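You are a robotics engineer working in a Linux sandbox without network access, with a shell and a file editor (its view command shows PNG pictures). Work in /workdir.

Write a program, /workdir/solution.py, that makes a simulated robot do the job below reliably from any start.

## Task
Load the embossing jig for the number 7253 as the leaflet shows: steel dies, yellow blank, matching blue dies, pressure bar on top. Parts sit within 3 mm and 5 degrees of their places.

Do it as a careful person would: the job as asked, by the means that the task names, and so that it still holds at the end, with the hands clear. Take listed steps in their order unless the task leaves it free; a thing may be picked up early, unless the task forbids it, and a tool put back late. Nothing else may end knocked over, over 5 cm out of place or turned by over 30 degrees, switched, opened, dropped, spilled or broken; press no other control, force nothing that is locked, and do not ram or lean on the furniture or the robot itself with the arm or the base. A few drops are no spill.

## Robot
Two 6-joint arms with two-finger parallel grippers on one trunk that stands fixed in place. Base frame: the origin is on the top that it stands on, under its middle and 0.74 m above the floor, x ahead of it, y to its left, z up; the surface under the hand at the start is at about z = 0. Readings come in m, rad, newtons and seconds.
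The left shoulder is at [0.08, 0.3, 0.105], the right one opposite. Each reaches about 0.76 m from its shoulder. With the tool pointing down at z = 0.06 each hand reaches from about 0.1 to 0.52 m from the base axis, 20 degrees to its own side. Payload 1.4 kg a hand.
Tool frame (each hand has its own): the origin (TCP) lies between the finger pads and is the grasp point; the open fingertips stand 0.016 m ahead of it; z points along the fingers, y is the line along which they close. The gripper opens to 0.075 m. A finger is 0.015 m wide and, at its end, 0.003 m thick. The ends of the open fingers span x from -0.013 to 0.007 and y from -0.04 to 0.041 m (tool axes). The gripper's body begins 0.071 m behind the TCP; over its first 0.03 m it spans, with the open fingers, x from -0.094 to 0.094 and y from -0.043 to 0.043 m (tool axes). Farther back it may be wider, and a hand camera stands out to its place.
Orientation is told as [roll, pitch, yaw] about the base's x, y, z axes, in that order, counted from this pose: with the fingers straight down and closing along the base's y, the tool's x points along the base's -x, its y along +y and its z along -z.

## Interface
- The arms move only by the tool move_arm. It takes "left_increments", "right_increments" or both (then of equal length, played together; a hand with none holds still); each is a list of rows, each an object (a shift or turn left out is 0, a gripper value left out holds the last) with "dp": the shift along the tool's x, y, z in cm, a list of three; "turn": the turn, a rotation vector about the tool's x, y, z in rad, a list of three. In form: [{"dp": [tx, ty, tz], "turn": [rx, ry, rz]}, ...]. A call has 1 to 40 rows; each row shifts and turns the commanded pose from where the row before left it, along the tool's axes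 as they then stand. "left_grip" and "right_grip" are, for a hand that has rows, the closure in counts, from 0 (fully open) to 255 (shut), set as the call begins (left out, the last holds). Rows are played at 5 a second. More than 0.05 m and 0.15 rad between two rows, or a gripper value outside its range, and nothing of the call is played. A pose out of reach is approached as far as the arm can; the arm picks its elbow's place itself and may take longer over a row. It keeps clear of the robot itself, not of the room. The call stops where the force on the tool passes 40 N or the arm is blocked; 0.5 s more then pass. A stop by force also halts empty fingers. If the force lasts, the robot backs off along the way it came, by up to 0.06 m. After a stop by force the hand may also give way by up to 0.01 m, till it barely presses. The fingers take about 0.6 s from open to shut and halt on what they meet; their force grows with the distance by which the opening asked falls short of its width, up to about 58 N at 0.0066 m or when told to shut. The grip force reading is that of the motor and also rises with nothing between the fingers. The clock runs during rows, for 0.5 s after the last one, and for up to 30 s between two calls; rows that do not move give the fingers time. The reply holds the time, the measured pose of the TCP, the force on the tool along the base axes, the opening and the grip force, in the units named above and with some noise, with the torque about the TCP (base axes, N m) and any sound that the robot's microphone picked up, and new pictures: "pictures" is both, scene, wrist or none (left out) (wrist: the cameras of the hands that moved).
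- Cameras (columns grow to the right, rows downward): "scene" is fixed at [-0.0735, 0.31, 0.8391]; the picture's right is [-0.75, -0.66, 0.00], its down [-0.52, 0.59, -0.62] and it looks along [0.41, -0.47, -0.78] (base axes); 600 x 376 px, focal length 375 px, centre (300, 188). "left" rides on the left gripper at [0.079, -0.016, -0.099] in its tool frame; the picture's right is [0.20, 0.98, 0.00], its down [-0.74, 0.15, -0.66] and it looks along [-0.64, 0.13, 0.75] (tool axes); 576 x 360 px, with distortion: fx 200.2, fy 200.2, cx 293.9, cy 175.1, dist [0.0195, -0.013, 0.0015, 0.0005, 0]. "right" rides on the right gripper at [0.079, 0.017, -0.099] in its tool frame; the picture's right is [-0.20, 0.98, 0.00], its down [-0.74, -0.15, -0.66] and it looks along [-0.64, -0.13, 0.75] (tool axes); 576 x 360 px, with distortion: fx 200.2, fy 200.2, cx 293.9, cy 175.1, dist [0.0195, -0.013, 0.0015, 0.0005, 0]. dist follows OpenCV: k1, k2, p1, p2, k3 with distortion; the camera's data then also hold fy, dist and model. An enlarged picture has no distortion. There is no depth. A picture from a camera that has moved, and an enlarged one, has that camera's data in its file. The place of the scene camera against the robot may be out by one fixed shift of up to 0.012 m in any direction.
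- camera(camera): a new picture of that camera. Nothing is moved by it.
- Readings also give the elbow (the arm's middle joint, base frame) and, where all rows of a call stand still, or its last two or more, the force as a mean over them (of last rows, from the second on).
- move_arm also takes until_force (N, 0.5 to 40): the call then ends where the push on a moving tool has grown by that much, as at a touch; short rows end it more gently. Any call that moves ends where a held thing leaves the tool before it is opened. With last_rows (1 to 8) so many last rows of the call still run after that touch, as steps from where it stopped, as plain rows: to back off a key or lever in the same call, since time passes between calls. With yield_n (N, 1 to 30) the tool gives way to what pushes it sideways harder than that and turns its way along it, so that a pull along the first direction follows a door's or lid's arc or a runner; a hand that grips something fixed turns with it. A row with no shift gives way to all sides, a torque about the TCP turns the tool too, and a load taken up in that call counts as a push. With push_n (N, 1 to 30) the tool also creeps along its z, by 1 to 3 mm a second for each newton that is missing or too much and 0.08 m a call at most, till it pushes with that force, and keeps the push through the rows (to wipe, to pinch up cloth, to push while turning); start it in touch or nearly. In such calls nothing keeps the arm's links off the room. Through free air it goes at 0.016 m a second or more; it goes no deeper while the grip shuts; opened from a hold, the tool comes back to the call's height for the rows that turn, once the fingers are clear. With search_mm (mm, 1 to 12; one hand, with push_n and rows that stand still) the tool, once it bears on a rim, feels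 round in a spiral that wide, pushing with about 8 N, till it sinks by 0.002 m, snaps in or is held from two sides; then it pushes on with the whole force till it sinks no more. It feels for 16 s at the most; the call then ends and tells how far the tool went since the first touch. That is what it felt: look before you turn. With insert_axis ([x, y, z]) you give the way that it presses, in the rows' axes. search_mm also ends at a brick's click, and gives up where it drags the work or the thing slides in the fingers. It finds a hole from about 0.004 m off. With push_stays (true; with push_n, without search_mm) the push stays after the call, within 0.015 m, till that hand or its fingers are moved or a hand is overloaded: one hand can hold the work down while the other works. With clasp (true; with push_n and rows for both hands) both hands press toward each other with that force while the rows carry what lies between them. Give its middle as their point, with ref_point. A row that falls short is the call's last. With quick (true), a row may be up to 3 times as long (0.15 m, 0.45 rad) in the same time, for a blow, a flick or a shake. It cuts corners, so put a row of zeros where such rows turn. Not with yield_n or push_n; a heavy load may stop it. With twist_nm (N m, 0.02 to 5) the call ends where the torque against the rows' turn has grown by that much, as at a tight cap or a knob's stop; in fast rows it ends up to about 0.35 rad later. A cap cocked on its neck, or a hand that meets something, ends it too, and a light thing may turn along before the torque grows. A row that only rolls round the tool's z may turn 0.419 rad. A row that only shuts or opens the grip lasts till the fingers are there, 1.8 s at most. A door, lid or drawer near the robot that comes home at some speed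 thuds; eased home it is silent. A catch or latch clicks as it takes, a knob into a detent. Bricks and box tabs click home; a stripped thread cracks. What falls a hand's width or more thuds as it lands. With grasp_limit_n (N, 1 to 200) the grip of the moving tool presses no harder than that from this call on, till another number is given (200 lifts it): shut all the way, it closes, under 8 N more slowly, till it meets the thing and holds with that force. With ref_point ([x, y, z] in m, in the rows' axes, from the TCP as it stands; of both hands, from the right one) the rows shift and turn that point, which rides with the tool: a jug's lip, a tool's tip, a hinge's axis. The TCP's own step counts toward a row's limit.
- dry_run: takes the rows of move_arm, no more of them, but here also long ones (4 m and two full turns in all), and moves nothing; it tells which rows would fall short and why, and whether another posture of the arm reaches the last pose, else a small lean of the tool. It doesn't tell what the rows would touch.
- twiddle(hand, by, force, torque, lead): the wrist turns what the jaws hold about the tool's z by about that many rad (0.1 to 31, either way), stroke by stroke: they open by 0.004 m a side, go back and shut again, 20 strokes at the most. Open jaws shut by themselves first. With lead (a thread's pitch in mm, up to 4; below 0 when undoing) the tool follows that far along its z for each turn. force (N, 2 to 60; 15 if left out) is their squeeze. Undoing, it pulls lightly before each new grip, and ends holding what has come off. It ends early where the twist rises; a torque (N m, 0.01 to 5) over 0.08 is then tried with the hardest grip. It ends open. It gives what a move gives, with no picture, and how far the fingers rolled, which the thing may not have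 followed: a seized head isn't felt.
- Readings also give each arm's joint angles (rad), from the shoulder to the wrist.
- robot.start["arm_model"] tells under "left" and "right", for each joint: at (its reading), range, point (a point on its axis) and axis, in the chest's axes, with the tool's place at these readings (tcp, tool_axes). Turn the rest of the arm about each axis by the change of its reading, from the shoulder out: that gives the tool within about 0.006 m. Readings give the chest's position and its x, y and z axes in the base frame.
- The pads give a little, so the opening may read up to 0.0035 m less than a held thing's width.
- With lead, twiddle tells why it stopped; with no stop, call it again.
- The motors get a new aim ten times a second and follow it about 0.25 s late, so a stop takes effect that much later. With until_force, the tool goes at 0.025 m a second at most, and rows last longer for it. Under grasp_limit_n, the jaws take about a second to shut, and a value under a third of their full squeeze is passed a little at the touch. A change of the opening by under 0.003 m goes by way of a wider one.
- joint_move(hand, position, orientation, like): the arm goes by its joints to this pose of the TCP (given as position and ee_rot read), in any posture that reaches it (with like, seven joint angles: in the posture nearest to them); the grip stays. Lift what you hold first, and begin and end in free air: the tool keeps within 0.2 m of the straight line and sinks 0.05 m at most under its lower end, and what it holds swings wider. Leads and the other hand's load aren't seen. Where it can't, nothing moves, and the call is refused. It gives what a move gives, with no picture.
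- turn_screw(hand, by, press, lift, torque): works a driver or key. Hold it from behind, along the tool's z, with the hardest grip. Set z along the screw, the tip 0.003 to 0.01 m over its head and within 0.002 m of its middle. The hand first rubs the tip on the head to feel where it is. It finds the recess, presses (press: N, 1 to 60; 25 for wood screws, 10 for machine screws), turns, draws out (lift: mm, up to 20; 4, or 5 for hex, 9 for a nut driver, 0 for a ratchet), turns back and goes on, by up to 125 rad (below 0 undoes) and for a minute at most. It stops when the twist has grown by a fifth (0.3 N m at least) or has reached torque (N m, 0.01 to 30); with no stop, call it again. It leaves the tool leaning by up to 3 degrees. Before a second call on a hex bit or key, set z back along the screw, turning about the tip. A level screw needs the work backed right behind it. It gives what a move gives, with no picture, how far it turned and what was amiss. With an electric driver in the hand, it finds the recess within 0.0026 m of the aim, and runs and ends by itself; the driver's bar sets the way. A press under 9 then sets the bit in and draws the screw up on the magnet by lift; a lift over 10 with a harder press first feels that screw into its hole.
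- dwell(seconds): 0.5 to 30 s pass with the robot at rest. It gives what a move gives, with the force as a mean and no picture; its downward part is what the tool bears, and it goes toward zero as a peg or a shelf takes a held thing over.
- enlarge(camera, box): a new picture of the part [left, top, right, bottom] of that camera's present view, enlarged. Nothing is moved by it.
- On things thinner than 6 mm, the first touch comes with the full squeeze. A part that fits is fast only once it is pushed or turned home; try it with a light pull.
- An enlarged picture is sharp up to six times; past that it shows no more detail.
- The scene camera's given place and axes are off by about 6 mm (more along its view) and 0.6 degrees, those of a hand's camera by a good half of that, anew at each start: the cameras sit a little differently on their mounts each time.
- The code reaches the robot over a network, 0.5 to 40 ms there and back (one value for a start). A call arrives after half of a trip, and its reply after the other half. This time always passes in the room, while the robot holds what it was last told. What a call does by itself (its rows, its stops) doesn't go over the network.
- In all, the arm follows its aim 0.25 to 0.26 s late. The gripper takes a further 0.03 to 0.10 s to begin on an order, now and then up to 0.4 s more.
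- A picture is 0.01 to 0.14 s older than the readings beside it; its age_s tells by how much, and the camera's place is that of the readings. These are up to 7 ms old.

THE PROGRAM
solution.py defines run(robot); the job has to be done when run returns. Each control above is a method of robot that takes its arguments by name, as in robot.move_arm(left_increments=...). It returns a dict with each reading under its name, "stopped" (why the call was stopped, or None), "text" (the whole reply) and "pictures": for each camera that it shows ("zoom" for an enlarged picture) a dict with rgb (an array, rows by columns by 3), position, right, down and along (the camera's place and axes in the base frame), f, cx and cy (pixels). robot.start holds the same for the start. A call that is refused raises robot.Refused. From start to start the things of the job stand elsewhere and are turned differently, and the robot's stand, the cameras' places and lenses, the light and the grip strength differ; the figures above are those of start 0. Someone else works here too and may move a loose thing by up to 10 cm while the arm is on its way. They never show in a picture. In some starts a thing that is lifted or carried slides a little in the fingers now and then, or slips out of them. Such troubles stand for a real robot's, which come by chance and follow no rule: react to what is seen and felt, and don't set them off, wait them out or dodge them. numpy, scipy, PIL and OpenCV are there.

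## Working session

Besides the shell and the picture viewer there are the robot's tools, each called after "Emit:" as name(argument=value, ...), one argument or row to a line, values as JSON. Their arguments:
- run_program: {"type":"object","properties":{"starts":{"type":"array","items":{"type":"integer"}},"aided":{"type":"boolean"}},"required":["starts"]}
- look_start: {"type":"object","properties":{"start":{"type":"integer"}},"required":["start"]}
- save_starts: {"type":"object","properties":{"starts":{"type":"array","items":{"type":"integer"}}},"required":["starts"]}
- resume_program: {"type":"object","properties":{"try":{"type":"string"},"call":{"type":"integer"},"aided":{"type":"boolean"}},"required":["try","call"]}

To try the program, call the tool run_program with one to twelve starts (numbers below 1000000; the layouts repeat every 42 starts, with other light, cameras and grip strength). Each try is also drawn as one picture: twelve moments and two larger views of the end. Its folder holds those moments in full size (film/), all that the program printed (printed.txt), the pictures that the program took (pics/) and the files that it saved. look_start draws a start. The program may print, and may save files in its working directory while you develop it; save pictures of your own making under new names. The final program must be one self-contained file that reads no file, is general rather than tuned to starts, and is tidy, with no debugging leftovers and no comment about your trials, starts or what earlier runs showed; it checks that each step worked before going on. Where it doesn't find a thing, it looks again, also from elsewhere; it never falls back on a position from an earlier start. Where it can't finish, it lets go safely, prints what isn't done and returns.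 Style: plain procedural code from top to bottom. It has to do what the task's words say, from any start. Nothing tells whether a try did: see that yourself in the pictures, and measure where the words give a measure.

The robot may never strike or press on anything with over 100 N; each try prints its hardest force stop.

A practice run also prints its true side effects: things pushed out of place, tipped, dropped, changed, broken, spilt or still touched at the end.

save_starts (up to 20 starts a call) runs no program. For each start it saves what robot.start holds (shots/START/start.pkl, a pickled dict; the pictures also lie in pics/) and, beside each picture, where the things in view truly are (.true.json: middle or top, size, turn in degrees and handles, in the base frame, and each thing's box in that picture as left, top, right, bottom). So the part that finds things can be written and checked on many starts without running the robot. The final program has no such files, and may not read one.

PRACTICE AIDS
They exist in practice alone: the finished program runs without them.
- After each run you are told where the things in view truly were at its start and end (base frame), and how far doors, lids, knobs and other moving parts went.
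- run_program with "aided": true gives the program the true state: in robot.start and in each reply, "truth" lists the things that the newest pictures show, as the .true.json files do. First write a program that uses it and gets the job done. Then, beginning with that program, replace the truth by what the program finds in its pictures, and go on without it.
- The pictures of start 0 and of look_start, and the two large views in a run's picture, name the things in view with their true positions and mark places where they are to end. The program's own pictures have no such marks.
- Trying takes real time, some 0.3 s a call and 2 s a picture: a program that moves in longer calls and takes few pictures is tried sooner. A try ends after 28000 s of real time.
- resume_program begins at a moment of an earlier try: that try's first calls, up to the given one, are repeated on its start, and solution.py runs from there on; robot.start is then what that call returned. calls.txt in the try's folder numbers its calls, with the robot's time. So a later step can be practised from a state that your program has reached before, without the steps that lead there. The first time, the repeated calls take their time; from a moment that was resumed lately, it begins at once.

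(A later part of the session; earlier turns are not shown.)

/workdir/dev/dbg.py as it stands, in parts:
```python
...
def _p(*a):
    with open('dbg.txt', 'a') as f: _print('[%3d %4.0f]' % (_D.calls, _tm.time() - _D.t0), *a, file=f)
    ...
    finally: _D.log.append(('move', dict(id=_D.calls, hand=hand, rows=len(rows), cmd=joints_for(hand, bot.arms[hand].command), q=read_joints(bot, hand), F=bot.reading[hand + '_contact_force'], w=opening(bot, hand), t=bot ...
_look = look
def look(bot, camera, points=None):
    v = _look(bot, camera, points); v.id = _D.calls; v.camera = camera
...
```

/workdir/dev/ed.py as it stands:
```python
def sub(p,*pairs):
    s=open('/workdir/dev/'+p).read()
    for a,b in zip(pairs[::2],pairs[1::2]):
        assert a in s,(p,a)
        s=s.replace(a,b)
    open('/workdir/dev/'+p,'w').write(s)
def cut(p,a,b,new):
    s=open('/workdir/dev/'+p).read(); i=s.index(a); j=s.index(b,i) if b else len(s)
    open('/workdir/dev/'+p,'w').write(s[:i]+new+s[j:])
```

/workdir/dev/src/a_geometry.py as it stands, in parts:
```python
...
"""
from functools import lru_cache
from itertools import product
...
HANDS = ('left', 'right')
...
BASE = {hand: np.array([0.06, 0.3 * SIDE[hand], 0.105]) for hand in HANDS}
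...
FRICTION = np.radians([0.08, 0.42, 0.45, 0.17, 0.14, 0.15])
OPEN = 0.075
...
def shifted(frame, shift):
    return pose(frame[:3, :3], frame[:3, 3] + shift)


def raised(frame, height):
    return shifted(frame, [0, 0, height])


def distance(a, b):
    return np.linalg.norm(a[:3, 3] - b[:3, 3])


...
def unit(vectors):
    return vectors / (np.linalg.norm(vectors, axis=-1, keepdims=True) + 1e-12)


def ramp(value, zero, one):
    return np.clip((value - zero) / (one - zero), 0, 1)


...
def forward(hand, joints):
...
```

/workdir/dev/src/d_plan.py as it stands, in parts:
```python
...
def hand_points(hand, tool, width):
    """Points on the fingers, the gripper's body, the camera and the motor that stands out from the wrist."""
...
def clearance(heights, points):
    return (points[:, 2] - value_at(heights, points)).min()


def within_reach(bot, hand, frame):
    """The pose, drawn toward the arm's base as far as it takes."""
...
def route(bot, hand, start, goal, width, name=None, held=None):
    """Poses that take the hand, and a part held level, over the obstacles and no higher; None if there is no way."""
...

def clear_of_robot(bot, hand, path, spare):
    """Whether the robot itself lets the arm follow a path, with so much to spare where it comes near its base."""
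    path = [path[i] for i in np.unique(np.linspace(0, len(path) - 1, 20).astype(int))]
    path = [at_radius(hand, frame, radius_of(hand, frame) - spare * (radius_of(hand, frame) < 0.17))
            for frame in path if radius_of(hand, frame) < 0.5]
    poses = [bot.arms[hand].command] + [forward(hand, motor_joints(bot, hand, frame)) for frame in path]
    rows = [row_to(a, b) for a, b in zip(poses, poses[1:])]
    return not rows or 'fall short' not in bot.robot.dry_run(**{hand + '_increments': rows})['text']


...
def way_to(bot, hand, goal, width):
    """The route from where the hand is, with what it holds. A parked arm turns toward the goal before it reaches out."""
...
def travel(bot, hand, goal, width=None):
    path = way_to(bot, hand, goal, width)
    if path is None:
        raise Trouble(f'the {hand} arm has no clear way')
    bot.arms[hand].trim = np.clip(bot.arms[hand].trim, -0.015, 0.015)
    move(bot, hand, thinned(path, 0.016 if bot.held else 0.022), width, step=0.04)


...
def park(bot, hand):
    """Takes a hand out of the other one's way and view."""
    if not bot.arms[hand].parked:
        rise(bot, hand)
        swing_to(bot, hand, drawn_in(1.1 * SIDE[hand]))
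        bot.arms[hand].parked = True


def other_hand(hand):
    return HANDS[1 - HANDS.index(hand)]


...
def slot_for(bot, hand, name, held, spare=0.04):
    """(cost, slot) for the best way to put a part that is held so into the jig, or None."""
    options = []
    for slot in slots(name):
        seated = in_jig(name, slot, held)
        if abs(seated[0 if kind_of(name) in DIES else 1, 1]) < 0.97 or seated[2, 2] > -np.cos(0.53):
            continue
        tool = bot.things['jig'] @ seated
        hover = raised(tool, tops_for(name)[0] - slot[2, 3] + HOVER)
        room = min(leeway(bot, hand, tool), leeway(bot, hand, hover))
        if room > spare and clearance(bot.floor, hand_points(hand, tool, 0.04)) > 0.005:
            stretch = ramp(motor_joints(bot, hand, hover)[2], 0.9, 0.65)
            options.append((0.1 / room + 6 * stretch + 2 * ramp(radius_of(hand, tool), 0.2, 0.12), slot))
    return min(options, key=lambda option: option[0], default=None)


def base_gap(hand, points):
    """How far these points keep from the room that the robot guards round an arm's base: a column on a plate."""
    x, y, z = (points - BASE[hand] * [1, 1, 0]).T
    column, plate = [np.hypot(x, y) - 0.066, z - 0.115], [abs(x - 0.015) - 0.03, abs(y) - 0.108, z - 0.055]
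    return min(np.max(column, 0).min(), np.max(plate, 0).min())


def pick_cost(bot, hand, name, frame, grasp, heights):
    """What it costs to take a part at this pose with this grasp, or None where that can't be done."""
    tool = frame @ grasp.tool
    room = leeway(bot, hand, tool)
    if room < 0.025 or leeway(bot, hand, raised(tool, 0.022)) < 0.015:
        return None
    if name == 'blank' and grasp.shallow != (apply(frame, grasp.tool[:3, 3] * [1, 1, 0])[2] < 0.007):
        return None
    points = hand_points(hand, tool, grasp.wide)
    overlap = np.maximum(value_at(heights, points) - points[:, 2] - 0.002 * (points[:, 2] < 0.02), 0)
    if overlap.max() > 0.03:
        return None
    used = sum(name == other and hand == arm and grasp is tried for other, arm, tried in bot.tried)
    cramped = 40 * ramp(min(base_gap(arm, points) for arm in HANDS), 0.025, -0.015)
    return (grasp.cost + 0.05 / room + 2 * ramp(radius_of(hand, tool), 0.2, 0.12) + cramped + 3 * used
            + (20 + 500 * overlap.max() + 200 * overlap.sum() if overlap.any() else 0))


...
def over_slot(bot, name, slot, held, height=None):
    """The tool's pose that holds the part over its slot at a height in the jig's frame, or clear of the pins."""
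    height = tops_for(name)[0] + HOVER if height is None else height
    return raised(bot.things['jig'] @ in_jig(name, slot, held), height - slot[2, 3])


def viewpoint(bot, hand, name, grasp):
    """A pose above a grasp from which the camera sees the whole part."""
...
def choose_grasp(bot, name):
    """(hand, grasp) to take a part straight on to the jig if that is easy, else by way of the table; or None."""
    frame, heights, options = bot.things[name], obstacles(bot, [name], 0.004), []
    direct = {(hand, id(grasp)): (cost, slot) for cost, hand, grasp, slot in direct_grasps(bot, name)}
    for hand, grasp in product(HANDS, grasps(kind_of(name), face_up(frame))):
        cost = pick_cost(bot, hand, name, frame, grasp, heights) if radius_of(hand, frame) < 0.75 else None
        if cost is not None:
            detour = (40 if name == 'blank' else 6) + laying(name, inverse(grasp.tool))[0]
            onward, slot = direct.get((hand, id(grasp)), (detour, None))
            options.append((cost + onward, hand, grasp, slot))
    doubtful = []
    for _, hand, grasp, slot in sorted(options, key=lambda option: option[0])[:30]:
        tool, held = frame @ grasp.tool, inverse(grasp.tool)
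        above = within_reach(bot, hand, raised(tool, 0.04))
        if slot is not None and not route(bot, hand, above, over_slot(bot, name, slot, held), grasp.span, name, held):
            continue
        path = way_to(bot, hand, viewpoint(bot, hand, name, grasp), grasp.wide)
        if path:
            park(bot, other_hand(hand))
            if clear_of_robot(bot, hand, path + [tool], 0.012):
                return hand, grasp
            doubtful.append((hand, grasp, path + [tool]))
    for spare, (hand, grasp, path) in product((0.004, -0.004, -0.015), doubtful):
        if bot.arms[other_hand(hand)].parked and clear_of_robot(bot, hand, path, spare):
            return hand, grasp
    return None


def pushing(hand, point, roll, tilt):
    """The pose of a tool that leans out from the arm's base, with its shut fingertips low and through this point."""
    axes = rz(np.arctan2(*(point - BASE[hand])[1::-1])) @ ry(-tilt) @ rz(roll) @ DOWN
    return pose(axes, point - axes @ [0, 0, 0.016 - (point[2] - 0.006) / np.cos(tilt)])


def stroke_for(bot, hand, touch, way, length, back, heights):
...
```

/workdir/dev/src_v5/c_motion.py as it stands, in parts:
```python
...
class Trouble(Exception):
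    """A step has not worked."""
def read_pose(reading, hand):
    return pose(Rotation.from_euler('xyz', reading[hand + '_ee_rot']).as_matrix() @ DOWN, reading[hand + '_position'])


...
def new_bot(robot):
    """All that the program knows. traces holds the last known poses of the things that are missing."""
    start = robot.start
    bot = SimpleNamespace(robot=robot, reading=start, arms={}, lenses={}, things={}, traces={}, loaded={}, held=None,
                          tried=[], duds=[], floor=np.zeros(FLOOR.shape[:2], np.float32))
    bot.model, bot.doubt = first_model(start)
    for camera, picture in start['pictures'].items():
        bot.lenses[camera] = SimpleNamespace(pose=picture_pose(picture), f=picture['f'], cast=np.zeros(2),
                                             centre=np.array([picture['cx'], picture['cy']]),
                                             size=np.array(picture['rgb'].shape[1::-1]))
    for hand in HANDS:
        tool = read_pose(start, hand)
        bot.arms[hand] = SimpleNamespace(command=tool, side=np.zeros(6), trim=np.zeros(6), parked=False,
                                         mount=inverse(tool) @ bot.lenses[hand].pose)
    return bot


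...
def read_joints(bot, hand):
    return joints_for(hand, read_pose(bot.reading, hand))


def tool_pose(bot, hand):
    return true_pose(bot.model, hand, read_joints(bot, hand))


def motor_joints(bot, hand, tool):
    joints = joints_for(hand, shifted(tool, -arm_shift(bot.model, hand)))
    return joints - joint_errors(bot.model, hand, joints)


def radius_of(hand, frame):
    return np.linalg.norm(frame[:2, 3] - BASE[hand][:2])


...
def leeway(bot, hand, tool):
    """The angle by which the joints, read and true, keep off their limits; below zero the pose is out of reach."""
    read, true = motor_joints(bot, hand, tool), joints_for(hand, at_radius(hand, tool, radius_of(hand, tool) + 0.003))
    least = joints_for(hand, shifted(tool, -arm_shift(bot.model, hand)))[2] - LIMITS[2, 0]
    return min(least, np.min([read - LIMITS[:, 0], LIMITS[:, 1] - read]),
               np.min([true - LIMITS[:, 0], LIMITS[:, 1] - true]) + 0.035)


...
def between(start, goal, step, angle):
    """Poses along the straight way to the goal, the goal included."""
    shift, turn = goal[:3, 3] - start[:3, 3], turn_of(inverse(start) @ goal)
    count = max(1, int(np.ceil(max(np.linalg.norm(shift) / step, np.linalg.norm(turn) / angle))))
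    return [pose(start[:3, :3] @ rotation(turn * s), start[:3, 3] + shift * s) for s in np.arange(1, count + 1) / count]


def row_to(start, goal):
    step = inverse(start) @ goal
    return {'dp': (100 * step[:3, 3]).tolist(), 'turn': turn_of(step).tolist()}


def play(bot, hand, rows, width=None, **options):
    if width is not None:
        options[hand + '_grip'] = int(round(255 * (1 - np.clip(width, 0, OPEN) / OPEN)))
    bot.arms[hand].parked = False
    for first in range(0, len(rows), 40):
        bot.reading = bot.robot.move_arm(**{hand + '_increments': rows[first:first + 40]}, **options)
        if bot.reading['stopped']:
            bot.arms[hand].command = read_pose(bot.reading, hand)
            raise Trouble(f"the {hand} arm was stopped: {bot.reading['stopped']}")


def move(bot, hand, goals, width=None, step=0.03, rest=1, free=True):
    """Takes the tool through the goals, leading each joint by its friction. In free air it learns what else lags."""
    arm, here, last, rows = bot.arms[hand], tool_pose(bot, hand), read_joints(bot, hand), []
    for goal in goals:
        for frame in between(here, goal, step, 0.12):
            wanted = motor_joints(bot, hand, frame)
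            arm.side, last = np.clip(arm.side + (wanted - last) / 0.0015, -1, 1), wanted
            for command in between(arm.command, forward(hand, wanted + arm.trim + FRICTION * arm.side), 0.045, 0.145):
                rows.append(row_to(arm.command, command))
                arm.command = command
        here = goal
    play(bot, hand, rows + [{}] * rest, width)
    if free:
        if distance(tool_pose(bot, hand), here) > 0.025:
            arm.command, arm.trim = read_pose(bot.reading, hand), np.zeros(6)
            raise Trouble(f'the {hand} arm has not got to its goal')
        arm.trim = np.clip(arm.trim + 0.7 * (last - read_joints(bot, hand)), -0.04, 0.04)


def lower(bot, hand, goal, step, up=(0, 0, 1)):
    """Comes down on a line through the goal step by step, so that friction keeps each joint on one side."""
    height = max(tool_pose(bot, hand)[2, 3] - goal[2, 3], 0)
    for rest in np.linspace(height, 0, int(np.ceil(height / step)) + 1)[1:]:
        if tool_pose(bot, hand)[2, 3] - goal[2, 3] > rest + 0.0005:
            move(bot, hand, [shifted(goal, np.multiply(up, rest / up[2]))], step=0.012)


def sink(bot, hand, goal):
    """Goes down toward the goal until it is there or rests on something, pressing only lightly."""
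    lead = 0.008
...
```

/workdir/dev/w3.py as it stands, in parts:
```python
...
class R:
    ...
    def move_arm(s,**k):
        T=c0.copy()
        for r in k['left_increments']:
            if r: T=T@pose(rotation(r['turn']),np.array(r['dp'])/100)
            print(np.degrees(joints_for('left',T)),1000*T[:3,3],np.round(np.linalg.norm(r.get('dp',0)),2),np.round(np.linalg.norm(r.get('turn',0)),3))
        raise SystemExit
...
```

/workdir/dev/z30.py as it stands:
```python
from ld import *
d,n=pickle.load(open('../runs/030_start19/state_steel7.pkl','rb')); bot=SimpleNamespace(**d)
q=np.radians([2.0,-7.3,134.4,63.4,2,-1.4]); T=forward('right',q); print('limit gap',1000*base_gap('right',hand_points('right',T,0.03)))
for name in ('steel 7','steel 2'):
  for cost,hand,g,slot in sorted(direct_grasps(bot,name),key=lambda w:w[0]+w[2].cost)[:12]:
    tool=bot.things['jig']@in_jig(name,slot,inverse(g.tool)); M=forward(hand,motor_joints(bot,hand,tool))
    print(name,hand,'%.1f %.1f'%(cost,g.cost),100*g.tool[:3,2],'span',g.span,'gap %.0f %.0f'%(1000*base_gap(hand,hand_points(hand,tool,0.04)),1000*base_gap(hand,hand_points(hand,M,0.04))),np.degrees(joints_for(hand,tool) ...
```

```bash
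cd /workdir/dev; cp -r src src_v6; python3 - <<'E'
from ed import *
sub('src/c_motion.py',"trim=np.zeros(6), parked=False,\n                                         mount=","trim=np.zeros(6), parked=False, adrift=False,\n                                         mount=")
cut('src/c_motion.py','def play(bot','def lower(bot','''def play(bot, hand, rows, width=None, **options):
    """Plays rows. A stop or a row that falls short leaves the arm adrift: its commanded pose is only known roughly."""
    arm = bot.arms[hand]
    arm.parked = False
    if width is not None:
        options[hand + '_grip'] = int(round(255 * (1 - np.clip(width, 0, OPEN) / OPEN)))
    for first in range(0, len(rows), 40):
        bot.reading = bot.robot.move_arm(**{hand + '_increments': rows[first:first + 40]}, **options)
        arm.adrift |= bool(bot.reading['stopped']) or 'out of reach' in bot.reading['text']
        if bot.reading['stopped']:
            raise Trouble(f"the {hand} arm was stopped: {bot.reading['stopped']}")


def anchor(bot, hand):
    """Makes the measured pose the commanded one, by a move that goes nowhere."""
    arm, reading = bot.arms[hand], bot.reading
    arm.command, arm.trim = read_pose(reading, hand), np.zeros(6)
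    with suppress(bot.robot.Refused):
        bot.reading = bot.robot.joint_move(hand=hand, position=reading[hand + '_position'],
                                           orientation=reading[hand + '_ee_rot'], like=reading[hand + '_joint angles'])
        arm.adrift = False


def move(bot, hand, goals, width=None, step=0.03, rest=1, free=True):
    """Takes the tool through the goals, leading each joint by its friction. In free air it learns what else lags."""
    if bot.arms[hand].adrift:
        anchor(bot, hand)
    arm, here, last, rows = bot.arms[hand], tool_pose(bot, hand), read_joints(bot, hand), []
    for goal in goals:
        for frame in between(here, goal, step, 0.12):
            wanted = motor_joints(bot, hand, frame)
            arm.side, last = np.clip(arm.side + (wanted - last) / 0.0015, -1, 1), wanted
            for command in between(arm.command, forward(hand, wanted + arm.trim + FRICTION * arm.side), 0.045, 0.145):
                rows.append(row_to(arm.command, command))
                arm.command = command
        here = goal
    play(bot, hand, rows + [{}] * rest, width)
    if free:
        arm.trim = arm.trim + 0.7 * (last - read_joints(bot, hand))
        arm.adrift |= abs(arm.trim).max() > 0.04
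        if distance(tool_pose(bot, hand), here) > 0.025:
            arm.adrift = True
            raise Trouble(f'the {hand} arm has not got to its goal')


''')
sub('src/a_geometry.py','from functools','from contextlib import suppress\nfrom functools')
sub('src/d_plan.py',"    bot.arms[hand].trim = np.clip(bot.arms[hand].trim, -0.015, 0.015)\n","    bot.arms[hand].adrift |= abs(bot.arms[hand].trim).max() > 0.015\n")
cut('src/d_plan.py','def clear_of_robot','    rows = [row_to(a, b)','''def clear_of_robot(bot, hand, paths, spare):
    """Whether the robot itself lets the arm follow these paths, with so much to spare near its bases and trunk."""
    if bot.arms[hand].adrift:
        anchor(bot, hand)
    poses = [bot.arms[hand].command]
    for frame in [path[i] for path in paths for i in np.unique(np.linspace(0, len(path) - 1, 20).astype(int))]:
        toward = min([(post - frame[:3, 3]) * [1, 1, 0] for post in (*BASE.values(), np.zeros(3))], key=np.linalg.norm)
        if radius_of(hand, frame) < 0.5:
            nearer = shifted(frame, spare * unit(toward) * (np.linalg.norm(toward) < 0.17))
            poses.append(forward(hand, motor_joints(bot, hand, nearer)))
''')
sub('src/d_plan.py',"""            options.append((0.1 / room + 6 * stretch + 2 * ramp(radius_of(hand, tool), 0.2, 0.12), slot))""",
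"""            cramped = ramp(radius_of(hand, tool), 0.2, 0.12) + 4 * ramp(base_gap(points), 0.04, 0.01)
            options.append((0.1 / room + 6 * stretch + 2 * cramped, slot))""",
"""        room = min(leeway(bot, hand, tool), leeway(bot, hand, hover))
        if room > spare and clearance(bot.floor, hand_points(hand, tool, 0.04)) > 0.005:""",
"""        room, points = min(leeway(bot, hand, tool), leeway(bot, hand, hover)), hand_points(hand, tool, 0.04)
        if room > spare and clearance(bot.floor, points) > 0.005:""",
"""def base_gap(hand, points):
    \"\"\"How far these points keep from the room that the robot guards round an arm's base: a column on a plate.\"\"\"
    x, y, z = (points - BASE[hand] * [1, 1, 0]).T
""","""def base_gap(points):
    \"\"\"How far these points keep from the room that the robot guards round each arm's base: a column on a plate.\"\"\"
    x, y, z = np.vstack([points - base * [1, 1, 0] for base in BASE.values()]).T
""","ramp(min(base_gap(arm, points) for arm in HANDS), 0.025, -0.015)","ramp(base_gap(points), 0.025, -0.015)")
cut('src/d_plan.py','        above = within_reach(bot, hand, raised(tool, 0.04))','def pushing(','''        path = way_to(bot, hand, viewpoint(bot, hand, name, grasp), grasp.wide)
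        paths = [path and path + [tool]]
        if path and slot is not None:
            path = route(bot, hand, within_reach(bot, hand, raised(tool, 0.04)), over_slot(bot, name, slot, held),
                         grasp.span, name, held)
            paths.append(path and path + [over_slot(bot, name, slot, held, slot[2, 3])])
        if all(paths):
            park(bot, other_hand(hand))
            if clear_of_robot(bot, hand, paths, 0.012):
                return hand, grasp
            doubtful.append((hand, grasp, paths))
    for spare, (hand, grasp, paths) in product((0.004, -0.004, -0.015), doubtful):
        if bot.arms[other_hand(hand)].parked and clear_of_robot(bot, hand, paths, spare):
            return hand, grasp
    return None


''')
sub('src/f_run.py',"path + [tool], 0.012)","[path + [tool]], 0.012)")
sub('dbg.py',"_look = look\n","_anchor = anchor\ndef anchor(bot, hand):\n    a = bot.arms[hand]; c, t = a.command, a.trim; _anchor(bot, hand); _p(' anchor', hand, 'REFUSED' if a.adrift else '', 1000 * (c - a.command)[:3, 3], np.degrees(t), _sys._getframe(2).f_code.co_name)\n_look = look\n")
E
grep -n "trim" src/*.py; ./build.sh dbg.py opt.py; sed -i 's/base_gap(hand,/base_gap(/g; s/base_gap(.right.,/base_gap(/' z30.py; python3 z30.py
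```

```text
src/b_vision.py:61:def trace(polygon, z, step, trim=0.0):
src/b_vision.py:65:        length, along = np.linalg.norm(b - a) - 2 * trim, unit(b - a)
src/b_vision.py:67:        for s in trim + (np.arange(count) + 0.5) / count * length:
src/c_motion.py:38:        bot.arms[hand] = SimpleNamespace(command=tool, side=np.zeros(6), trim=np.zeros(6), parked=False, adrift=False,
src/c_motion.py:172:    arm.command, arm.trim = read_pose(reading, hand), np.zeros(6)
src/c_motion.py:188:            for command in between(arm.command, forward(hand, wanted + arm.trim + FRICTION * arm.side), 0.045, 0.145):
src/c_motion.py:194:        arm.trim = arm.trim + 0.7 * (last - read_joints(bot, hand))
src/c_motion.py:195:        arm.adrift |= abs(arm.trim).max() > 0.04
src/d_plan.py:173:    bot.arms[hand].adrift |= abs(bot.arms[hand].trim).max() > 0.015
src/f_run.py:83:    trim = bot.arms[hand].trim
src/f_run.py:86:    bot.arms[hand].trim = trim
limit gap 17.44043108020343
steel 7 right 3.8 1.0 [  0.   34.2 -94. ] span 0.032 gap 33 29 [  2.4   4.4 126.3  69.3   0.1  -2.2]
steel 7 right 6.3 0.2 [  0.   17.4 -98.5] span 0.032 gap 24 16 [  2.7  -6.2 132.1  64.1  -0.2  -2.4]
steel 7 right 9.6 0.0 [   0.    0. -100.] span 0.032 gap 11 3 [  3.2 -17.3 138.1  59.3  -0.7  -2.8]
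steel 7 right 3.0 8.0 [  0.   34.2 -94. ] span 0.032 gap 36 31 [  2.4   4.1 125.8  70.1   0.1  -2.2]
steel 7 right 5.7 7.2 [  0.   17.4 -98.5] span 0.032 gap 26 18 [  2.7  -6.5 131.6  64.9  -0.2  -2.5]
steel 7 right 8.8 7.0 [   0.    0. -100.] span 0.032 gap 14 6 [  3.2 -17.6 137.5  60.1  -0.7  -2.8]
steel 2 right 3.5 1.0 [  0.   34.2 -94. ] span 0.032 gap 33 30 [ 14.1   5.8 124.8  69.    4.1 -13.2]
steel 2 right 6.0 0.2 [  0.   17.4 -98.5] span 0.032 gap 24 16 [ 15.8  -4.4 130.6  63.6   2.  -15.4]
steel 2 right 9.4 0.0 [   0.    0. -100.] span 0.032 gap 11 3 [ 18.3 -15.  136.6  58.6  -0.6 -17.9]
steel 2 right 2.7 8.0 [  0.   34.2 -94. ] span 0.032 gap 36 33 [ 14.1   5.5 124.4  69.7   4.1 -13.2]
steel 2 right 5.2 7.2 [  0.   17.4 -98.5] span 0.032 gap 27 19 [ 15.9  -4.7 130.2  64.3   2.  -15.4]
steel 2 right 8.6 7.0 [   0.    0. -100.] span 0.032 gap 14 6 [ 18.3 -15.2 136.   59.4  -0.6 -17.9]
```

Emit:
run_program(
  starts=[19,21,25,29,30,31,0,1,2,3,4,5],
  aided=true,
)

```text
start 19: the program ran to its end; ended at 889 s after 747 calls; force stops 0; side effects: none; picture: runs/032_start19/film.png
truly, at the start (base frame, m): embossing jig middle [0.194, -0.215, 0.036], turned 91.0 degrees; plate blank middle [0.484, 0.05, 0.019], turned -77.0 degrees; pressure bar middle [0.332, -0.207, 0.007], turned 75.0 degrees; steel die middle [0.291, 0.016, 0.008], turned 148.0 degrees; steel die middle [0.384, 0.203, 0.008], turned -66.0 degrees; steel die middle [0.481, -0.153, 0.008], turned -179.0 degrees; steel die middle [0.221, 0.152, 0.008], turned -46.0 degrees; nylon die middle [0.186, -0.002, 0.007], turned 81.0 degrees; nylon die middle [0.421, -0.293, 0.007], turned -8.0 degrees; nylon die middle [0.198, -0.446, 0.007], turned 18.0 degrees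; nylon die middle [0.38, -0.483, 0.007], turned -129.0 degrees; reflective tape roll middle [0.61, 0.33, 0.013], turned -180.0 degrees; wooden batten middle [0.484, 0.05, 0.009], turned -77.0 degrees; reflective tape roll middle [0.62, 0.45, 0.013], turned -180.0 degrees; embossing leaflet middle [0.673, -0.136, 0.133], turned -93.0 degrees; printing screen middle [0.405, 0.59, 0.01], turned -87.0 degrees
truly, at the end (base frame, m): embossing jig middle [0.194, -0.215, 0.036], turned 91.0 degrees; plate blank middle [0.194, -0.216, 0.037], turned -89.0 degrees; pressure bar middle [0.194, -0.215, 0.059], turned 91.0 degrees; steel die middle [0.195, -0.24, 0.029], turned 91.0 degrees; steel die middle [0.193, -0.19, 0.029], turned 91.0 degrees; steel die middle [0.193, -0.14, 0.029], turned 91.0 degrees; nylon die middle [0.195, -0.29, 0.045], turned 91.0 degrees; nylon die middle [0.194, -0.24, 0.045], turned 91.0 degrees; nylon die middle [0.193, -0.19, 0.045], turned 91.0 degrees; nylon die middle [0.193, -0.14, 0.045], turned 91.0 degrees; printing screen middle [0.405, 0.59, 0.01], turned -87.0 degrees
[21] The right camera has not seen its fingertips; its place is taken as given.
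[212] The left arm was stopped: stopped in row 8 (left hand): the held thing left the tool; the commanded pose is now the measured one.
[213] The steel 2 has slipped out of the fingers.
[361] The left arm was stopped: stopped in row 8 (left hand): the held thing left the tool; the commanded pose is now the measured one.
[362] The steel 3 has slipped out of the fingers.
[495] The right arm was stopped: stopped in row 11 (right hand): the held thing left the tool; the commanded pose is now the measured one.
[496] The blue 7 has slipped out of the fingers.
[747] The jig is loaded.

start 21: the program ran to its end; ended at 1146 s after 944 calls; force stops 0; side effects: none; picture: runs/032_start21/film.png
truly, at the start (base frame, m): embossing jig middle [0.327, 0.209, 0.036], turned -152.0 degrees; plate blank middle [0.578, 0.203, 0.019], turned -142.0 degrees; pressure bar middle [0.408, -0.01, 0.007], turned -163.0 degrees; steel die middle [0.739, 0.216, 0.008], turned 90.0 degrees; steel die middle [0.435, 0.403, 0.008], turned -164.0 degrees; steel die middle [0.536, 0.295, 0.008], turned 102.0 degrees; steel die middle [0.686, 0.456, 0.008], turned 116.0 degrees; nylon die middle [0.075, 0.049, 0.007], turned -124.0 degrees; nylon die middle [0.145, -0.211, 0.007], turned 83.0 degrees; nylon die middle [0.208, 0.04, 0.007], turned 33.0 degrees; nylon die middle [0.1, 0.139, 0.007], turned 59.0 degrees; reflective tape roll middle [0.255, -0.339, 0.013], turned 135.0 degrees; reflective tape roll middle [0.361, -0.375, 0.013], turned 135.0 degrees; reflective tape roll middle [0.449, -0.315, 0.013], turned 135.0 degrees; reflective tape roll middle [0.269, -0.453, 0.013], turned 135.0 degrees; reflective tape roll middle [0.17, -0.41, 0.013], turned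 135.0 degrees
truly, at the end (base frame, m): embossing jig middle [0.327, 0.209, 0.036], turned -152.0 degrees; plate blank middle [0.328, 0.208, 0.037], turned -152.0 degrees; pressure bar middle [0.328, 0.208, 0.059], turned -152.0 degrees; steel die middle [0.394, 0.243, 0.029], turned -152.0 degrees; steel die middle [0.349, 0.22, 0.029], turned -152.0 degrees; steel die middle [0.305, 0.197, 0.029], turned -152.0 degrees; steel die middle [0.261, 0.174, 0.029], turned -152.0 degrees; nylon die middle [0.394, 0.244, 0.045], turned -152.0 degrees; nylon die middle [0.35, 0.22, 0.045], turned -152.0 degrees; nylon die middle [0.305, 0.197, 0.045], turned -152.0 degrees; nylon die middle [0.261, 0.174, 0.045], turned -152.0 degrees; reflective tape roll middle [0.17, -0.41, 0.013], turned 135.0 degrees; reflective tape roll middle [0.269, -0.453, 0.013], turned 135.0 degrees; reflective tape roll middle [0.255, -0.339, 0.013], turned 135.0 degrees; reflective tape roll middle [0.361, -0.375, 0.013], turned 135.0 degrees; reflective tape roll middle [0.449, -0.315, 0.013], turned 135.0 degrees
[84] No hand can take the steel 7 where it lies.
[141] The steel 7 does not lie where it was seen.
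[191] The left arm has not got to its goal.
[387] The steel 3 does not lie where it was seen.
[944] The jig is loaded.

start 25: the program ran to its end; ended at 777 s after 794 calls; force stops 0; side effects: none; picture: runs/032_start25/film.png
truly, at the start (base frame, m): embossing jig middle [0.345, -0.03, 0.036], turned -90.0 degrees; plate blank middle [0.517, 0.068, 0.019], turned -87.0 degrees; pressure bar middle [0.513, -0.227, 0.007], turned -106.0 degrees; steel die middle [0.463, 0.281, 0.008], turned -106.0 degrees; steel die middle [0.436, 0.079, 0.008], turned -166.0 degrees; steel die middle [0.196, 0.286, 0.008], turned 10.0 degrees; steel die middle [0.18, 0.056, 0.008], turned 176.0 degrees; nylon die middle [0.221, -0.252, 0.007], turned 139.0 degrees; nylon die middle [0.17, -0.074, 0.007], turned -115.0 degrees; nylon die middle [0.144, -0.342, 0.007], turned 8.0 degrees; nylon die middle [0.333, -0.366, 0.007], turned 37.0 degrees; reflective tape roll middle [0.61, 0.43, 0.013], turned -180.0 degrees; wooden batten middle [0.517, 0.068, 0.009], turned -87.0 degrees; reflective tape roll middle [0.62, -0.46, 0.013], turned 180.0 degrees; reflective tape roll middle [0.71, 0.38, 0.013], turned 180.0 degrees; reflective tape roll middle [0.62, 0.55, 0.013], turned -180.0 degrees
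truly, at the end (base frame, m): embossing jig middle [0.345, -0.03, 0.036], turned -90.0 degrees; plate blank middle [0.346, -0.031, 0.037], turned -90.0 degrees; pressure bar middle [0.513, -0.227, 0.007], turned -106.0 degrees; steel die middle [0.345, 0.045, 0.029], turned -90.0 degrees; steel die middle [0.345, -0.005, 0.029], turned -90.0 degrees; steel die middle [0.345, -0.055, 0.029], turned -90.0 degrees; steel die middle [0.345, -0.105, 0.029], turned -90.0 degrees; nylon die middle [0.345, 0.045, 0.045], turned -90.0 degrees; nylon die middle [0.345, -0.005, 0.045], turned -90.0 degrees; nylon die middle [0.154, -0.343, 0.007], turned 23.0 degrees; nylon die middle [0.333, -0.366, 0.007], turned 37.0 degrees; printing screen middle [0.405, 0.69, 0.01], turned -87.0 degrees
[635] There is no free place for the blue 5.
[636] The right arm has not got to its goal.
[644] There is no free place for the blue 5.
[645] The right arm has not got to its goal.
[653] There is no free place for the blue 5.
[654] The right arm has not got to its goal.
[662] There is no free place for the blue 5.
[671] There is no free place for the blue 5.
[680] There is no free place for the blue 5.
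[689] There is no free place for the blue 5.
[698] There is no free place for the blue 5.
[707] There is no free place for the blue 5.
[716] There is no free place for the blue 5.
[723] There is no free place for the blue 5.
[730] There is no free place for the blue 5.
[737] There is no free place for the blue 5.
[744] There is no free place for the blue 5.
[751] There is no free place for the blue 5.
[758] There is no free place for the blue 5.
[765] There is no free place for the blue 5.
[772] There is no free place for the blue 5.
[778] There is no free place for the blue 5.
[794] Not done: blue 5, blue 3, bar.

start 29: the program ran to its end; ended at 736 s after 639 calls; force stops 0; side effects: none; picture: runs/032_start29/film.png
truly, at the start (base frame, m): embossing jig middle [0.345, -0.03, 0.036], turned -90.0 degrees; plate blank middle [0.5, 0.071, 0.019], turned -92.0 degrees; pressure bar middle [0.525, -0.257, 0.007], turned 94.0 degrees; steel die middle [0.366, 0.264, 0.008], turned 128.0 degrees; steel die middle [0.236, 0.184, 0.008], turned 125.0 degrees; steel die middle [0.524, 0.31, 0.008], turned -22.0 degrees; steel die middle [0.259, 0.292, 0.008], turned -121.0 degrees; nylon die middle [0.152, -0.095, 0.007], turned 159.0 degrees; nylon die middle [0.386, -0.376, 0.007], turned -97.0 degrees; nylon die middle [0.243, -0.169, 0.007], turned -28.0 degrees; nylon die middle [0.235, 0.003, 0.007], turned 17.0 degrees; wooden batten middle [0.5, 0.071, 0.009], turned -92.0 degrees; reflective tape roll middle [0.61, 0.43, 0.013], turned -180.0 degrees; reflective tape roll middle [0.62, -0.46, 0.013], turned 180.0 degrees; reflective tape roll middle [0.71, 0.38, 0.013], turned 180.0 degrees; reflective tape roll middle [0.62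, 0.55, 0.013], turned -180.0 degrees
truly, at the end (base frame, m): embossing jig middle [0.345, -0.03, 0.036], turned -90.0 degrees; plate blank middle [0.345, -0.031, 0.037], turned -90.0 degrees; pressure bar middle [0.345, -0.03, 0.059], turned 90.0 degrees; steel die middle [0.345, 0.045, 0.029], turned -90.0 degrees; steel die middle [0.345, -0.005, 0.029], turned -90.0 degrees; steel die middle [0.345, -0.055, 0.029], turned -90.0 degrees; steel die middle [0.345, -0.105, 0.029], turned -90.0 degrees; nylon die middle [0.345, 0.045, 0.045], turned -90.0 degrees; nylon die middle [0.345, -0.005, 0.045], turned -90.0 degrees; nylon die middle [0.345, -0.055, 0.045], turned -90.0 degrees; nylon die middle [0.345, -0.105, 0.045], turned -90.0 degrees; printing screen middle [0.405, 0.69, 0.01], turned -87.0 degrees
[291] The right arm was stopped: stopped in row 11 (right hand): the held thing left the tool; the commanded pose is now the measured one.
[292] The steel 3 has slipped out of the fingers.
[310] The steel 3 does not lie where it was seen.
[639] The jig is loaded.

start 30: the program ran to its end; ended at 729 s after 626 calls; force stops 0; side effects: none; picture: runs/032_start30/film.png
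truly, at the start (base frame, m): embossing jig middle [0.196, -0.115, 0.036], turned 83.0 degrees; plate blank middle [0.517, 0.03, 0.019], turned -89.0 degrees; pressure bar middle [0.437, -0.266, 0.007], turned -76.0 degrees; steel die middle [0.329, 0.073, 0.008], turned -61.0 degrees; steel die middle [0.263, 0.202, 0.008], turned 30.0 degrees; steel die middle [0.41, 0.03, 0.008], turned -172.0 degrees; steel die middle [0.451, 0.248, 0.008], turned -97.0 degrees; nylon die middle [0.329, -0.441, 0.007], turned -172.0 degrees; nylon die middle [0.204, -0.36, 0.007], turned -159.0 degrees; nylon die middle [0.327, -0.133, 0.007], turned -6.0 degrees; nylon die middle [0.322, -0.268, 0.007], turned 87.0 degrees; reflective tape roll middle [0.61, 0.33, 0.013], turned -180.0 degrees; wooden batten middle [0.517, 0.03, 0.009], turned -89.0 degrees; printing screen middle [0.405, 0.59, 0.01], turned -87.0 degrees; reflective tape roll middle [0.71, 0.28, 0.013], turned 180.0 degrees; reflective tape roll middle [0.72, 0.4, 0.013], turned -180.0 degrees
truly, at the end (base frame, m): embossing jig middle [0.196, -0.115, 0.036], turned 83.0 degrees; plate blank middle [0.196, -0.115, 0.037], turned -97.0 degrees; pressure bar middle [0.437, -0.266, 0.007], turned -76.0 degrees; steel die middle [0.187, -0.189, 0.029], turned 83.0 degrees; steel die middle [0.193, -0.14, 0.029], turned 83.0 degrees; steel die middle [0.199, -0.091, 0.029], turned 83.0 degrees; steel die middle [0.205, -0.041, 0.029], turned 83.0 degrees; nylon die middle [0.329, -0.441, 0.007], turned -172.0 degrees; nylon die middle [0.204, -0.36, 0.007], turned -159.0 degrees; nylon die middle [0.327, -0.133, 0.007], turned -6.0 degrees; nylon die middle [0.322, -0.268, 0.007], turned 87.0 degrees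; printing screen middle [0.405, 0.59, 0.01], turned -87.0 degrees
[128] The right arm has no clear way.
[130] The right arm has no clear way.
[132] The right arm has no clear way.
[558] The blank does not find its way over the pins.
[580] The jig does not stand where it was seen.
[588] The jig does not stand where it was seen.
[592] There is no free place for the blank.
[593] There is no free place for the blank.
[594] There is no free place for the blank.
[595] There is no free place for the blank.
[596] There is no free place for the blank.
[597] There is no free place for the blank.
[598] There is no free place for the blank.
[599] There is no free place for the blank.
[600] There is no free place for the blank.
[601] There is no free place for the blank.
[602] There is no free place for the blank.
[603] There is no free place for the blank.
[604] There is no free place for the blank.
[605] There is no free place for the blank.
[606] There is no free place for the blank.
[606] There is no free place for the blank.
[626] Not done: blank, blue 7, blue 2, blue 5, blue 3, bar.

start 31: the program ran to its end; ended at 699 s after 588 calls; force stops 0; side effects: none; picture: runs/032_start31/film.png
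truly, at the start (base frame, m): embossing jig middle [0.261, -0.009, 0.036], turned -153.0 degrees; plate blank middle [0.484, 0.135, 0.019], turned -82.0 degrees; pressure bar middle [0.475, -0.133, 0.007], turned 89.0 degrees; steel die middle [0.535, -0.015, 0.008], turned 153.0 degrees; steel die middle [0.389, 0.177, 0.008], turned -177.0 degrees; steel die middle [0.249, 0.215, 0.008], turned -132.0 degrees; steel die middle [0.278, 0.406, 0.008], turned 75.0 degrees; nylon die middle [0.484, -0.33, 0.007], turned -73.0 degrees; nylon die middle [0.317, -0.215, 0.007], turned -173.0 degrees; nylon die middle [0.532, -0.179, 0.007], turned 21.0 degrees; nylon die middle [0.375, -0.299, 0.007], turned -61.0 degrees; wooden batten middle [0.484, 0.135, 0.009], turned -82.0 degrees; reflective tape roll middle [0.61, 0.43, 0.013], turned -180.0 degrees; reflective tape roll middle [0.62, -0.46, 0.013], turned 180.0 degrees; reflective tape roll middle [0.71, 0.38, 0.013], turned 180.0 degrees; reflective tape roll middle [0.74, -0.305, 0.013], turned 180.0 degrees
truly, at the end (base frame, m): embossing jig middle [0.261, -0.009, 0.036], turned -153.0 degrees; plate blank middle [0.262, -0.008, 0.037], turned 27.0 degrees; pressure bar middle [0.261, -0.009, 0.059], turned 27.0 degrees; steel die middle [0.328, 0.025, 0.029], turned -153.0 degrees; steel die middle [0.283, 0.003, 0.029], turned -153.0 degrees; steel die middle [0.239, -0.021, 0.029], turned -153.0 degrees; steel die middle [0.194, -0.042, 0.029], turned -153.0 degrees; nylon die middle [0.328, 0.025, 0.045], turned -153.0 degrees; nylon die middle [0.283, 0.002, 0.045], turned -153.0 degrees; nylon die middle [0.238, -0.02, 0.045], turned -153.0 degrees; nylon die middle [0.194, -0.043, 0.045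], turned -153.0 degrees; printing screen middle [0.405, 0.69, 0.01], turned -87.0 degrees
[588] The jig is loaded.

start 0: the program ran to its end; ended at 713 s after 615 calls; force stops 0; side effects: none; picture: runs/032_start0/film.png
truly, at the start (base frame, m): embossing jig middle [0.249, -0.104, 0.036], turned -140.0 degrees; plate blank middle [0.518, 0.061, 0.019], turned -85.0 degrees; pressure bar middle [0.486, -0.231, 0.007], turned 119.0 degrees; steel die middle [0.383, 0.083, 0.008], turned -63.0 degrees; steel die middle [0.26, 0.234, 0.008], turned -21.0 degrees; steel die middle [0.173, 0.172, 0.008], turned 118.0 degrees; steel die middle [0.291, 0.092, 0.008], turned -133.0 degrees; nylon die middle [0.187, -0.326, 0.007], turned 47.0 degrees; nylon die middle [0.515, -0.419, 0.007], turned 105.0 degrees; nylon die middle [0.298, -0.462, 0.007], turned 147.0 degrees; nylon die middle [0.194, -0.415, 0.007], turned 76.0 degrees; reflective tape roll middle [0.61, 0.33, 0.013], turned -180.0 degrees; wooden batten middle [0.518, 0.061, 0.009], turned -85.0 degrees; reflective tape roll middle [0.62, 0.45, 0.013], turned -180.0 degrees; printing screen middle [0.405, 0.59, 0.01], turned -87.0 degrees; reflective tape roll middle [0.71, 0.28, 0.013], turned 180.0 degrees
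truly, at the end (base frame, m): embossing jig middle [0.249, -0.104, 0.036], turned -139.0 degrees; plate blank middle [0.248, -0.104, 0.037], turned -139.0 degrees; pressure bar middle [0.249, -0.103, 0.059], turned -139.0 degrees; steel die middle [0.306, -0.056, 0.029], turned -140.0 degrees; steel die middle [0.268, -0.088, 0.029], turned -139.0 degrees; steel die middle [0.23, -0.12, 0.029], turned -139.0 degrees; steel die middle [0.192, -0.152, 0.029], turned -140.0 degrees; nylon die middle [0.306, -0.055, 0.045], turned -139.0 degrees; nylon die middle [0.268, -0.088, 0.045], turned -139.0 degrees; nylon die middle [0.23, -0.12, 0.045], turned -140.0 degrees; nylon die middle [0.192, -0.152, 0.045], turned -139.0 degrees; printing screen middle [0.405, 0.59, 0.01], turned -87.0 degrees
[449] The blue 5 does not lie where it was seen.
[615] The jig is loaded.

start 1: the program ran to its end; ended at 622 s after 537 calls; force stops 0; side effects: none; picture: runs/032_start1/film.png
truly, at the start (base frame, m): embossing jig middle [0.324, -0.024, 0.036], turned -109.0 degrees; plate blank middle [0.491, 0.138, 0.019], turned -95.0 degrees; pressure bar middle [0.517, -0.129, 0.007], turned 104.0 degrees; steel die middle [0.263, 0.272, 0.008], turned -29.0 degrees; steel die middle [0.424, 0.293, 0.008], turned -112.0 degrees; steel die middle [0.292, 0.183, 0.008], turned 178.0 degrees; steel die middle [0.138, 0.006, 0.008], turned 43.0 degrees; nylon die middle [0.391, -0.295, 0.007], turned -157.0 degrees; nylon die middle [0.486, -0.36, 0.007], turned 80.0 degrees; nylon die middle [0.436, -0.434, 0.007], turned 43.0 degrees; nylon die middle [0.232, -0.304, 0.007], turned -97.0 degrees; wooden batten middle [0.491, 0.138, 0.009], turned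 -95.0 degrees; reflective tape roll middle [0.61, 0.43, 0.013], turned -180.0 degrees; reflective tape roll middle [0.62, -0.46, 0.013], turned 180.0 degrees; reflective tape roll middle [0.71, 0.38, 0.013], turned 180.0 degrees; reflective tape roll middle [0.62, 0.55, 0.013], turned -180.0 degrees
truly, at the end (base frame, m): embossing jig middle [0.324, -0.024, 0.036], turned -109.0 degrees; plate blank middle [0.324, -0.025, 0.037], turned -109.0 degrees; pressure bar middle [0.324, -0.023, 0.059], turned 71.0 degrees; steel die middle [0.348, 0.047, 0.029], turned -109.0 degrees; steel die middle [0.332, -0.001, 0.029], turned -109.0 degrees; steel die middle [0.316, -0.048, 0.029], turned -109.0 degrees; steel die middle [0.3, -0.095, 0.029], turned -109.0 degrees; nylon die middle [0.348, 0.047, 0.045], turned -109.0 degrees; nylon die middle [0.332, 0.0, 0.045], turned -109.0 degrees; nylon die middle [0.316, -0.048, 0.045], turned -109.0 degrees; nylon die middle [0.3, -0.095, 0.045], turned -109.0 degrees; printing screen middle [0.405, 0.69, 0.01], turned -87.0 degrees
[537] The jig is loaded.

start 2: the program ran to its end; ended at 792 s after 657 calls; force stops 0; side effects: none; picture: runs/032_start2/film.png
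truly, at the start (base frame, m): embossing jig middle [0.345, -0.03, 0.036], turned -90.0 degrees; plate blank middle [0.488, 0.168, 0.019], turned -99.0 degrees; pressure bar middle [0.506, -0.163, 0.007], turned 79.0 degrees; steel die middle [0.214, 0.048, 0.008], turned -68.0 degrees; steel die middle [0.294, 0.262, 0.008], turned 113.0 degrees; steel die middle [0.318, 0.177, 0.008], turned 118.0 degrees; steel die middle [0.174, 0.17, 0.008], turned 170.0 degrees; nylon die middle [0.121, -0.067, 0.007], turned -36.0 degrees; nylon die middle [0.257, -0.323, 0.007], turned 179.0 degrees; nylon die middle [0.293, -0.459, 0.007], turned 149.0 degrees; nylon die middle [0.214, -0.018, 0.007], turned 94.0 degrees; wooden batten middle [0.488, 0.168, 0.009], turned -99.0 degrees; reflective tape roll middle [0.61, 0.43, 0.013], turned -180.0 degrees; reflective tape roll middle [0.62, -0.46, 0.013], turned 180.0 degrees; reflective tape roll middle [0.71, 0.38, 0.013], turned 180.0 degrees; reflective tape roll middle [0.62, 0.55, 0.013], turned -180.0 degrees
truly, at the end (base frame, m): embossing jig middle [0.345, -0.03, 0.036], turned -90.0 degrees; plate blank middle [0.346, -0.031, 0.037], turned -90.0 degrees; pressure bar middle [0.345, -0.03, 0.059], turned 90.0 degrees; steel die middle [0.345, 0.045, 0.029], turned -90.0 degrees; steel die middle [0.345, -0.005, 0.029], turned -90.0 degrees; steel die middle [0.345, -0.055, 0.029], turned -90.0 degrees; nylon die middle [0.345, 0.045, 0.045], turned -90.0 degrees; nylon die middle [0.345, -0.005, 0.045], turned -90.0 degrees; nylon die middle [0.345, -0.055, 0.045], turned -90.0 degrees; nylon die middle [0.345, -0.105, 0.045], turned -90.0 degrees; printing screen middle [0.405, 0.69, 0.01], turned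 -87.0 degrees
[657] The jig is loaded.

start 3: the program ran to its end; ended at 771 s after 692 calls; force stops 0; side effects: none; picture: runs/032_start3/film.png
truly, at the start (base frame, m): embossing jig middle [0.249, -0.062, 0.036], turned -15.0 degrees; plate blank middle [0.453, 0.164, 0.019], turned -97.0 degrees; pressure bar middle [0.448, -0.16, 0.007], turned -89.0 degrees; steel die middle [0.192, 0.083, 0.008], turned -52.0 degrees; steel die middle [0.357, 0.18, 0.008], turned -15.0 degrees; steel die middle [0.297, 0.29, 0.008], turned 21.0 degrees; nylon die middle [0.493, -0.155, 0.007], turned -175.0 degrees; nylon die middle [0.268, -0.263, 0.007], turned 142.0 degrees; nylon die middle [0.171, -0.211, 0.007], turned 38.0 degrees; nylon die middle [0.352, -0.378, 0.007], turned -60.0 degrees; reflective tape roll middle [0.57, -0.41, 0.013], turned 180.0 degrees; reflective tape roll middle [0.56, 0.48, 0.013], turned -180.0 degrees; reflective tape roll middle [0.56, -0.52, 0.013], turned 180.0 degrees; reflective tape roll middle [0.67, -0.36, 0.013], turned 180.0 degrees; reflective tape roll middle [0.66, 0.43, 0.013], turned 180.0 degrees; reflective tape roll middle [0.69, -0.255, 0.013], turned 180.0 degrees
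truly, at the end (base frame, m): embossing jig middle [0.249, -0.062, 0.036], turned -15.0 degrees; plate blank middle [0.25, -0.063, 0.037], turned -16.0 degrees; pressure bar middle [0.249, -0.062, 0.059], turned 165.0 degrees; steel die middle [0.177, -0.043, 0.029], turned -15.0 degrees; steel die middle [0.225, -0.056, 0.029], turned -15.0 degrees; steel die middle [0.273, -0.069, 0.029], turned -15.0 degrees; steel die middle [0.321, -0.082, 0.029], turned -15.0 degrees; nylon die middle [0.177, -0.042, 0.045], turned -15.0 degrees; nylon die middle [0.225, -0.056, 0.045], turned -15.0 degrees; nylon die middle [0.273, -0.068, 0.045], turned -15.0 degrees; nylon die middle [0.321, -0.082, 0.045], turned -15.0 degrees; printing screen middle [0.355, 0.74, 0.01], turned -87.0 degrees
[258] The left arm was stopped: stopped in row 12 (left hand): the held thing left the tool; the commanded pose is now the measured one.
[259] The steel 3 has slipped out of the fingers.
[268] The steel 3 does not lie where it was seen.
[275] The steel 3 does not lie where it was seen.
[692] The jig is loaded.

start 4: the program ran to its end; ended at 662 s after 594 calls; force stops 0; side effects: none; picture: runs/032_start4/film.png
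truly, at the start (base frame, m): embossing jig middle [0.265, -0.329, 0.036], turned 75.0 degrees; plate blank middle [0.466, -0.223, 0.019], turned -106.0 degrees; pressure bar middle [0.449, -0.552, 0.007], turned -91.0 degrees; steel die middle [0.555, -0.055, 0.008], turned 148.0 degrees; steel die middle [0.385, 0.062, 0.008], turned -155.0 degrees; steel die middle [0.163, -0.101, 0.008], turned -152.0 degrees; steel die middle [0.356, -0.05, 0.008], turned 83.0 degrees; nylon die middle [0.539, -0.624, 0.007], turned 55.0 degrees; nylon die middle [0.11, -0.495, 0.007], turned 128.0 degrees; nylon die middle [0.532, -0.395, 0.007], turned 96.0 degrees; nylon die middle [0.368, -0.758, 0.007], turned -10.0 degrees; printing screen middle [0.405, 0.39, 0.01], turned -87.0 degrees; wooden batten middle [0.466, -0.223, 0.009], turned -106.0 degrees; reflective tape roll middle [0.62, 0.25, 0.013], turned -180.0 degrees; embossing leaflet middle [0.679, -0.33, 0.133], turned -90.0 degrees; reflective tape roll middle [0.61, 0.13, 0.013], turned -180.0 degrees
truly, at the end (base frame, m): embossing jig middle [0.265, -0.329, 0.036], turned 75.0 degrees; plate blank middle [0.265, -0.329, 0.037], turned 76.0 degrees; pressure bar middle [0.265, -0.329, 0.059], turned 75.0 degrees; steel die middle [0.246, -0.402, 0.029], turned 75.0 degrees; steel die middle [0.259, -0.353, 0.029], turned 75.0 degrees; steel die middle [0.272, -0.305, 0.029], turned 75.0 degrees; steel die middle [0.284, -0.257, 0.029], turned 76.0 degrees; nylon die middle [0.246, -0.402, 0.045], turned 75.0 degrees; nylon die middle [0.259, -0.353, 0.045], turned 75.0 degrees; nylon die middle [0.272, -0.305, 0.045], turned 75.0 degrees; nylon die middle [0.284, -0.256, 0.045], turned 75.0 degrees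; printing screen middle [0.405, 0.39, 0.01], turned -87.0 degrees; wooden batten middle [0.466, -0.223, 0.009], turned -106.0 degrees
[594] The jig is loaded.

start 5: the program ran to its end; ended at 605 s after 543 calls; force stops 0; side effects: none; picture: runs/032_start5/film.png
truly, at the start (base frame, m): embossing jig middle [0.345, -0.03, 0.036], turned -90.0 degrees; plate blank middle [0.475, 0.113, 0.019], turned -69.0 degrees; pressure bar middle [0.497, -0.144, 0.007], turned -113.0 degrees; steel die middle [0.437, 0.304, 0.008], turned -175.0 degrees; steel die middle [0.34, 0.182, 0.008], turned 144.0 degrees; steel die middle [0.233, 0.022, 0.008], turned 77.0 degrees; steel die middle [0.233, 0.326, 0.008], turned 17.0 degrees; nylon die middle [0.229, -0.054, 0.007], turned -77.0 degrees; nylon die middle [0.4, -0.382, 0.007], turned -38.0 degrees; nylon die middle [0.299, -0.418, 0.007], turned -81.0 degrees; nylon die middle [0.25, -0.158, 0.007], turned 4.0 degrees; wooden batten middle [0.475, 0.113, 0.009], turned -69.0 degrees; reflective tape roll middle [0.61, 0.43, 0.013], turned -180.0 degrees; reflective tape roll middle [0.62, -0.46, 0.013], turned 180.0 degrees; reflective tape roll middle [0.71, 0.38, 0.013], turned 180.0 degrees; reflective tape roll middle [0.62, 0.55, 0.013], turned -180.0 degrees
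truly, at the end (base frame, m): embossing jig middle [0.345, -0.03, 0.036], turned -90.0 degrees; plate blank middle [0.345, -0.031, 0.037], turned -90.0 degrees; pressure bar middle [0.345, -0.03, 0.059], turned -90.0 degrees; steel die middle [0.345, 0.045, 0.029], turned -90.0 degrees; steel die middle [0.345, -0.005, 0.029], turned -90.0 degrees; steel die middle [0.345, -0.055, 0.029], turned -90.0 degrees; steel die middle [0.345, -0.105, 0.029], turned -90.0 degrees; nylon die middle [0.345, 0.045, 0.045], turned -90.0 degrees; nylon die middle [0.345, -0.005, 0.045], turned -90.0 degrees; nylon die middle [0.345, -0.055, 0.045], turned -90.0 degrees; nylon die middle [0.345, -0.105, 0.045], turned -90.0 degrees; printing screen middle [0.405, 0.69, 0.01], turned -87.0 degrees
[543] The jig is loaded.
```

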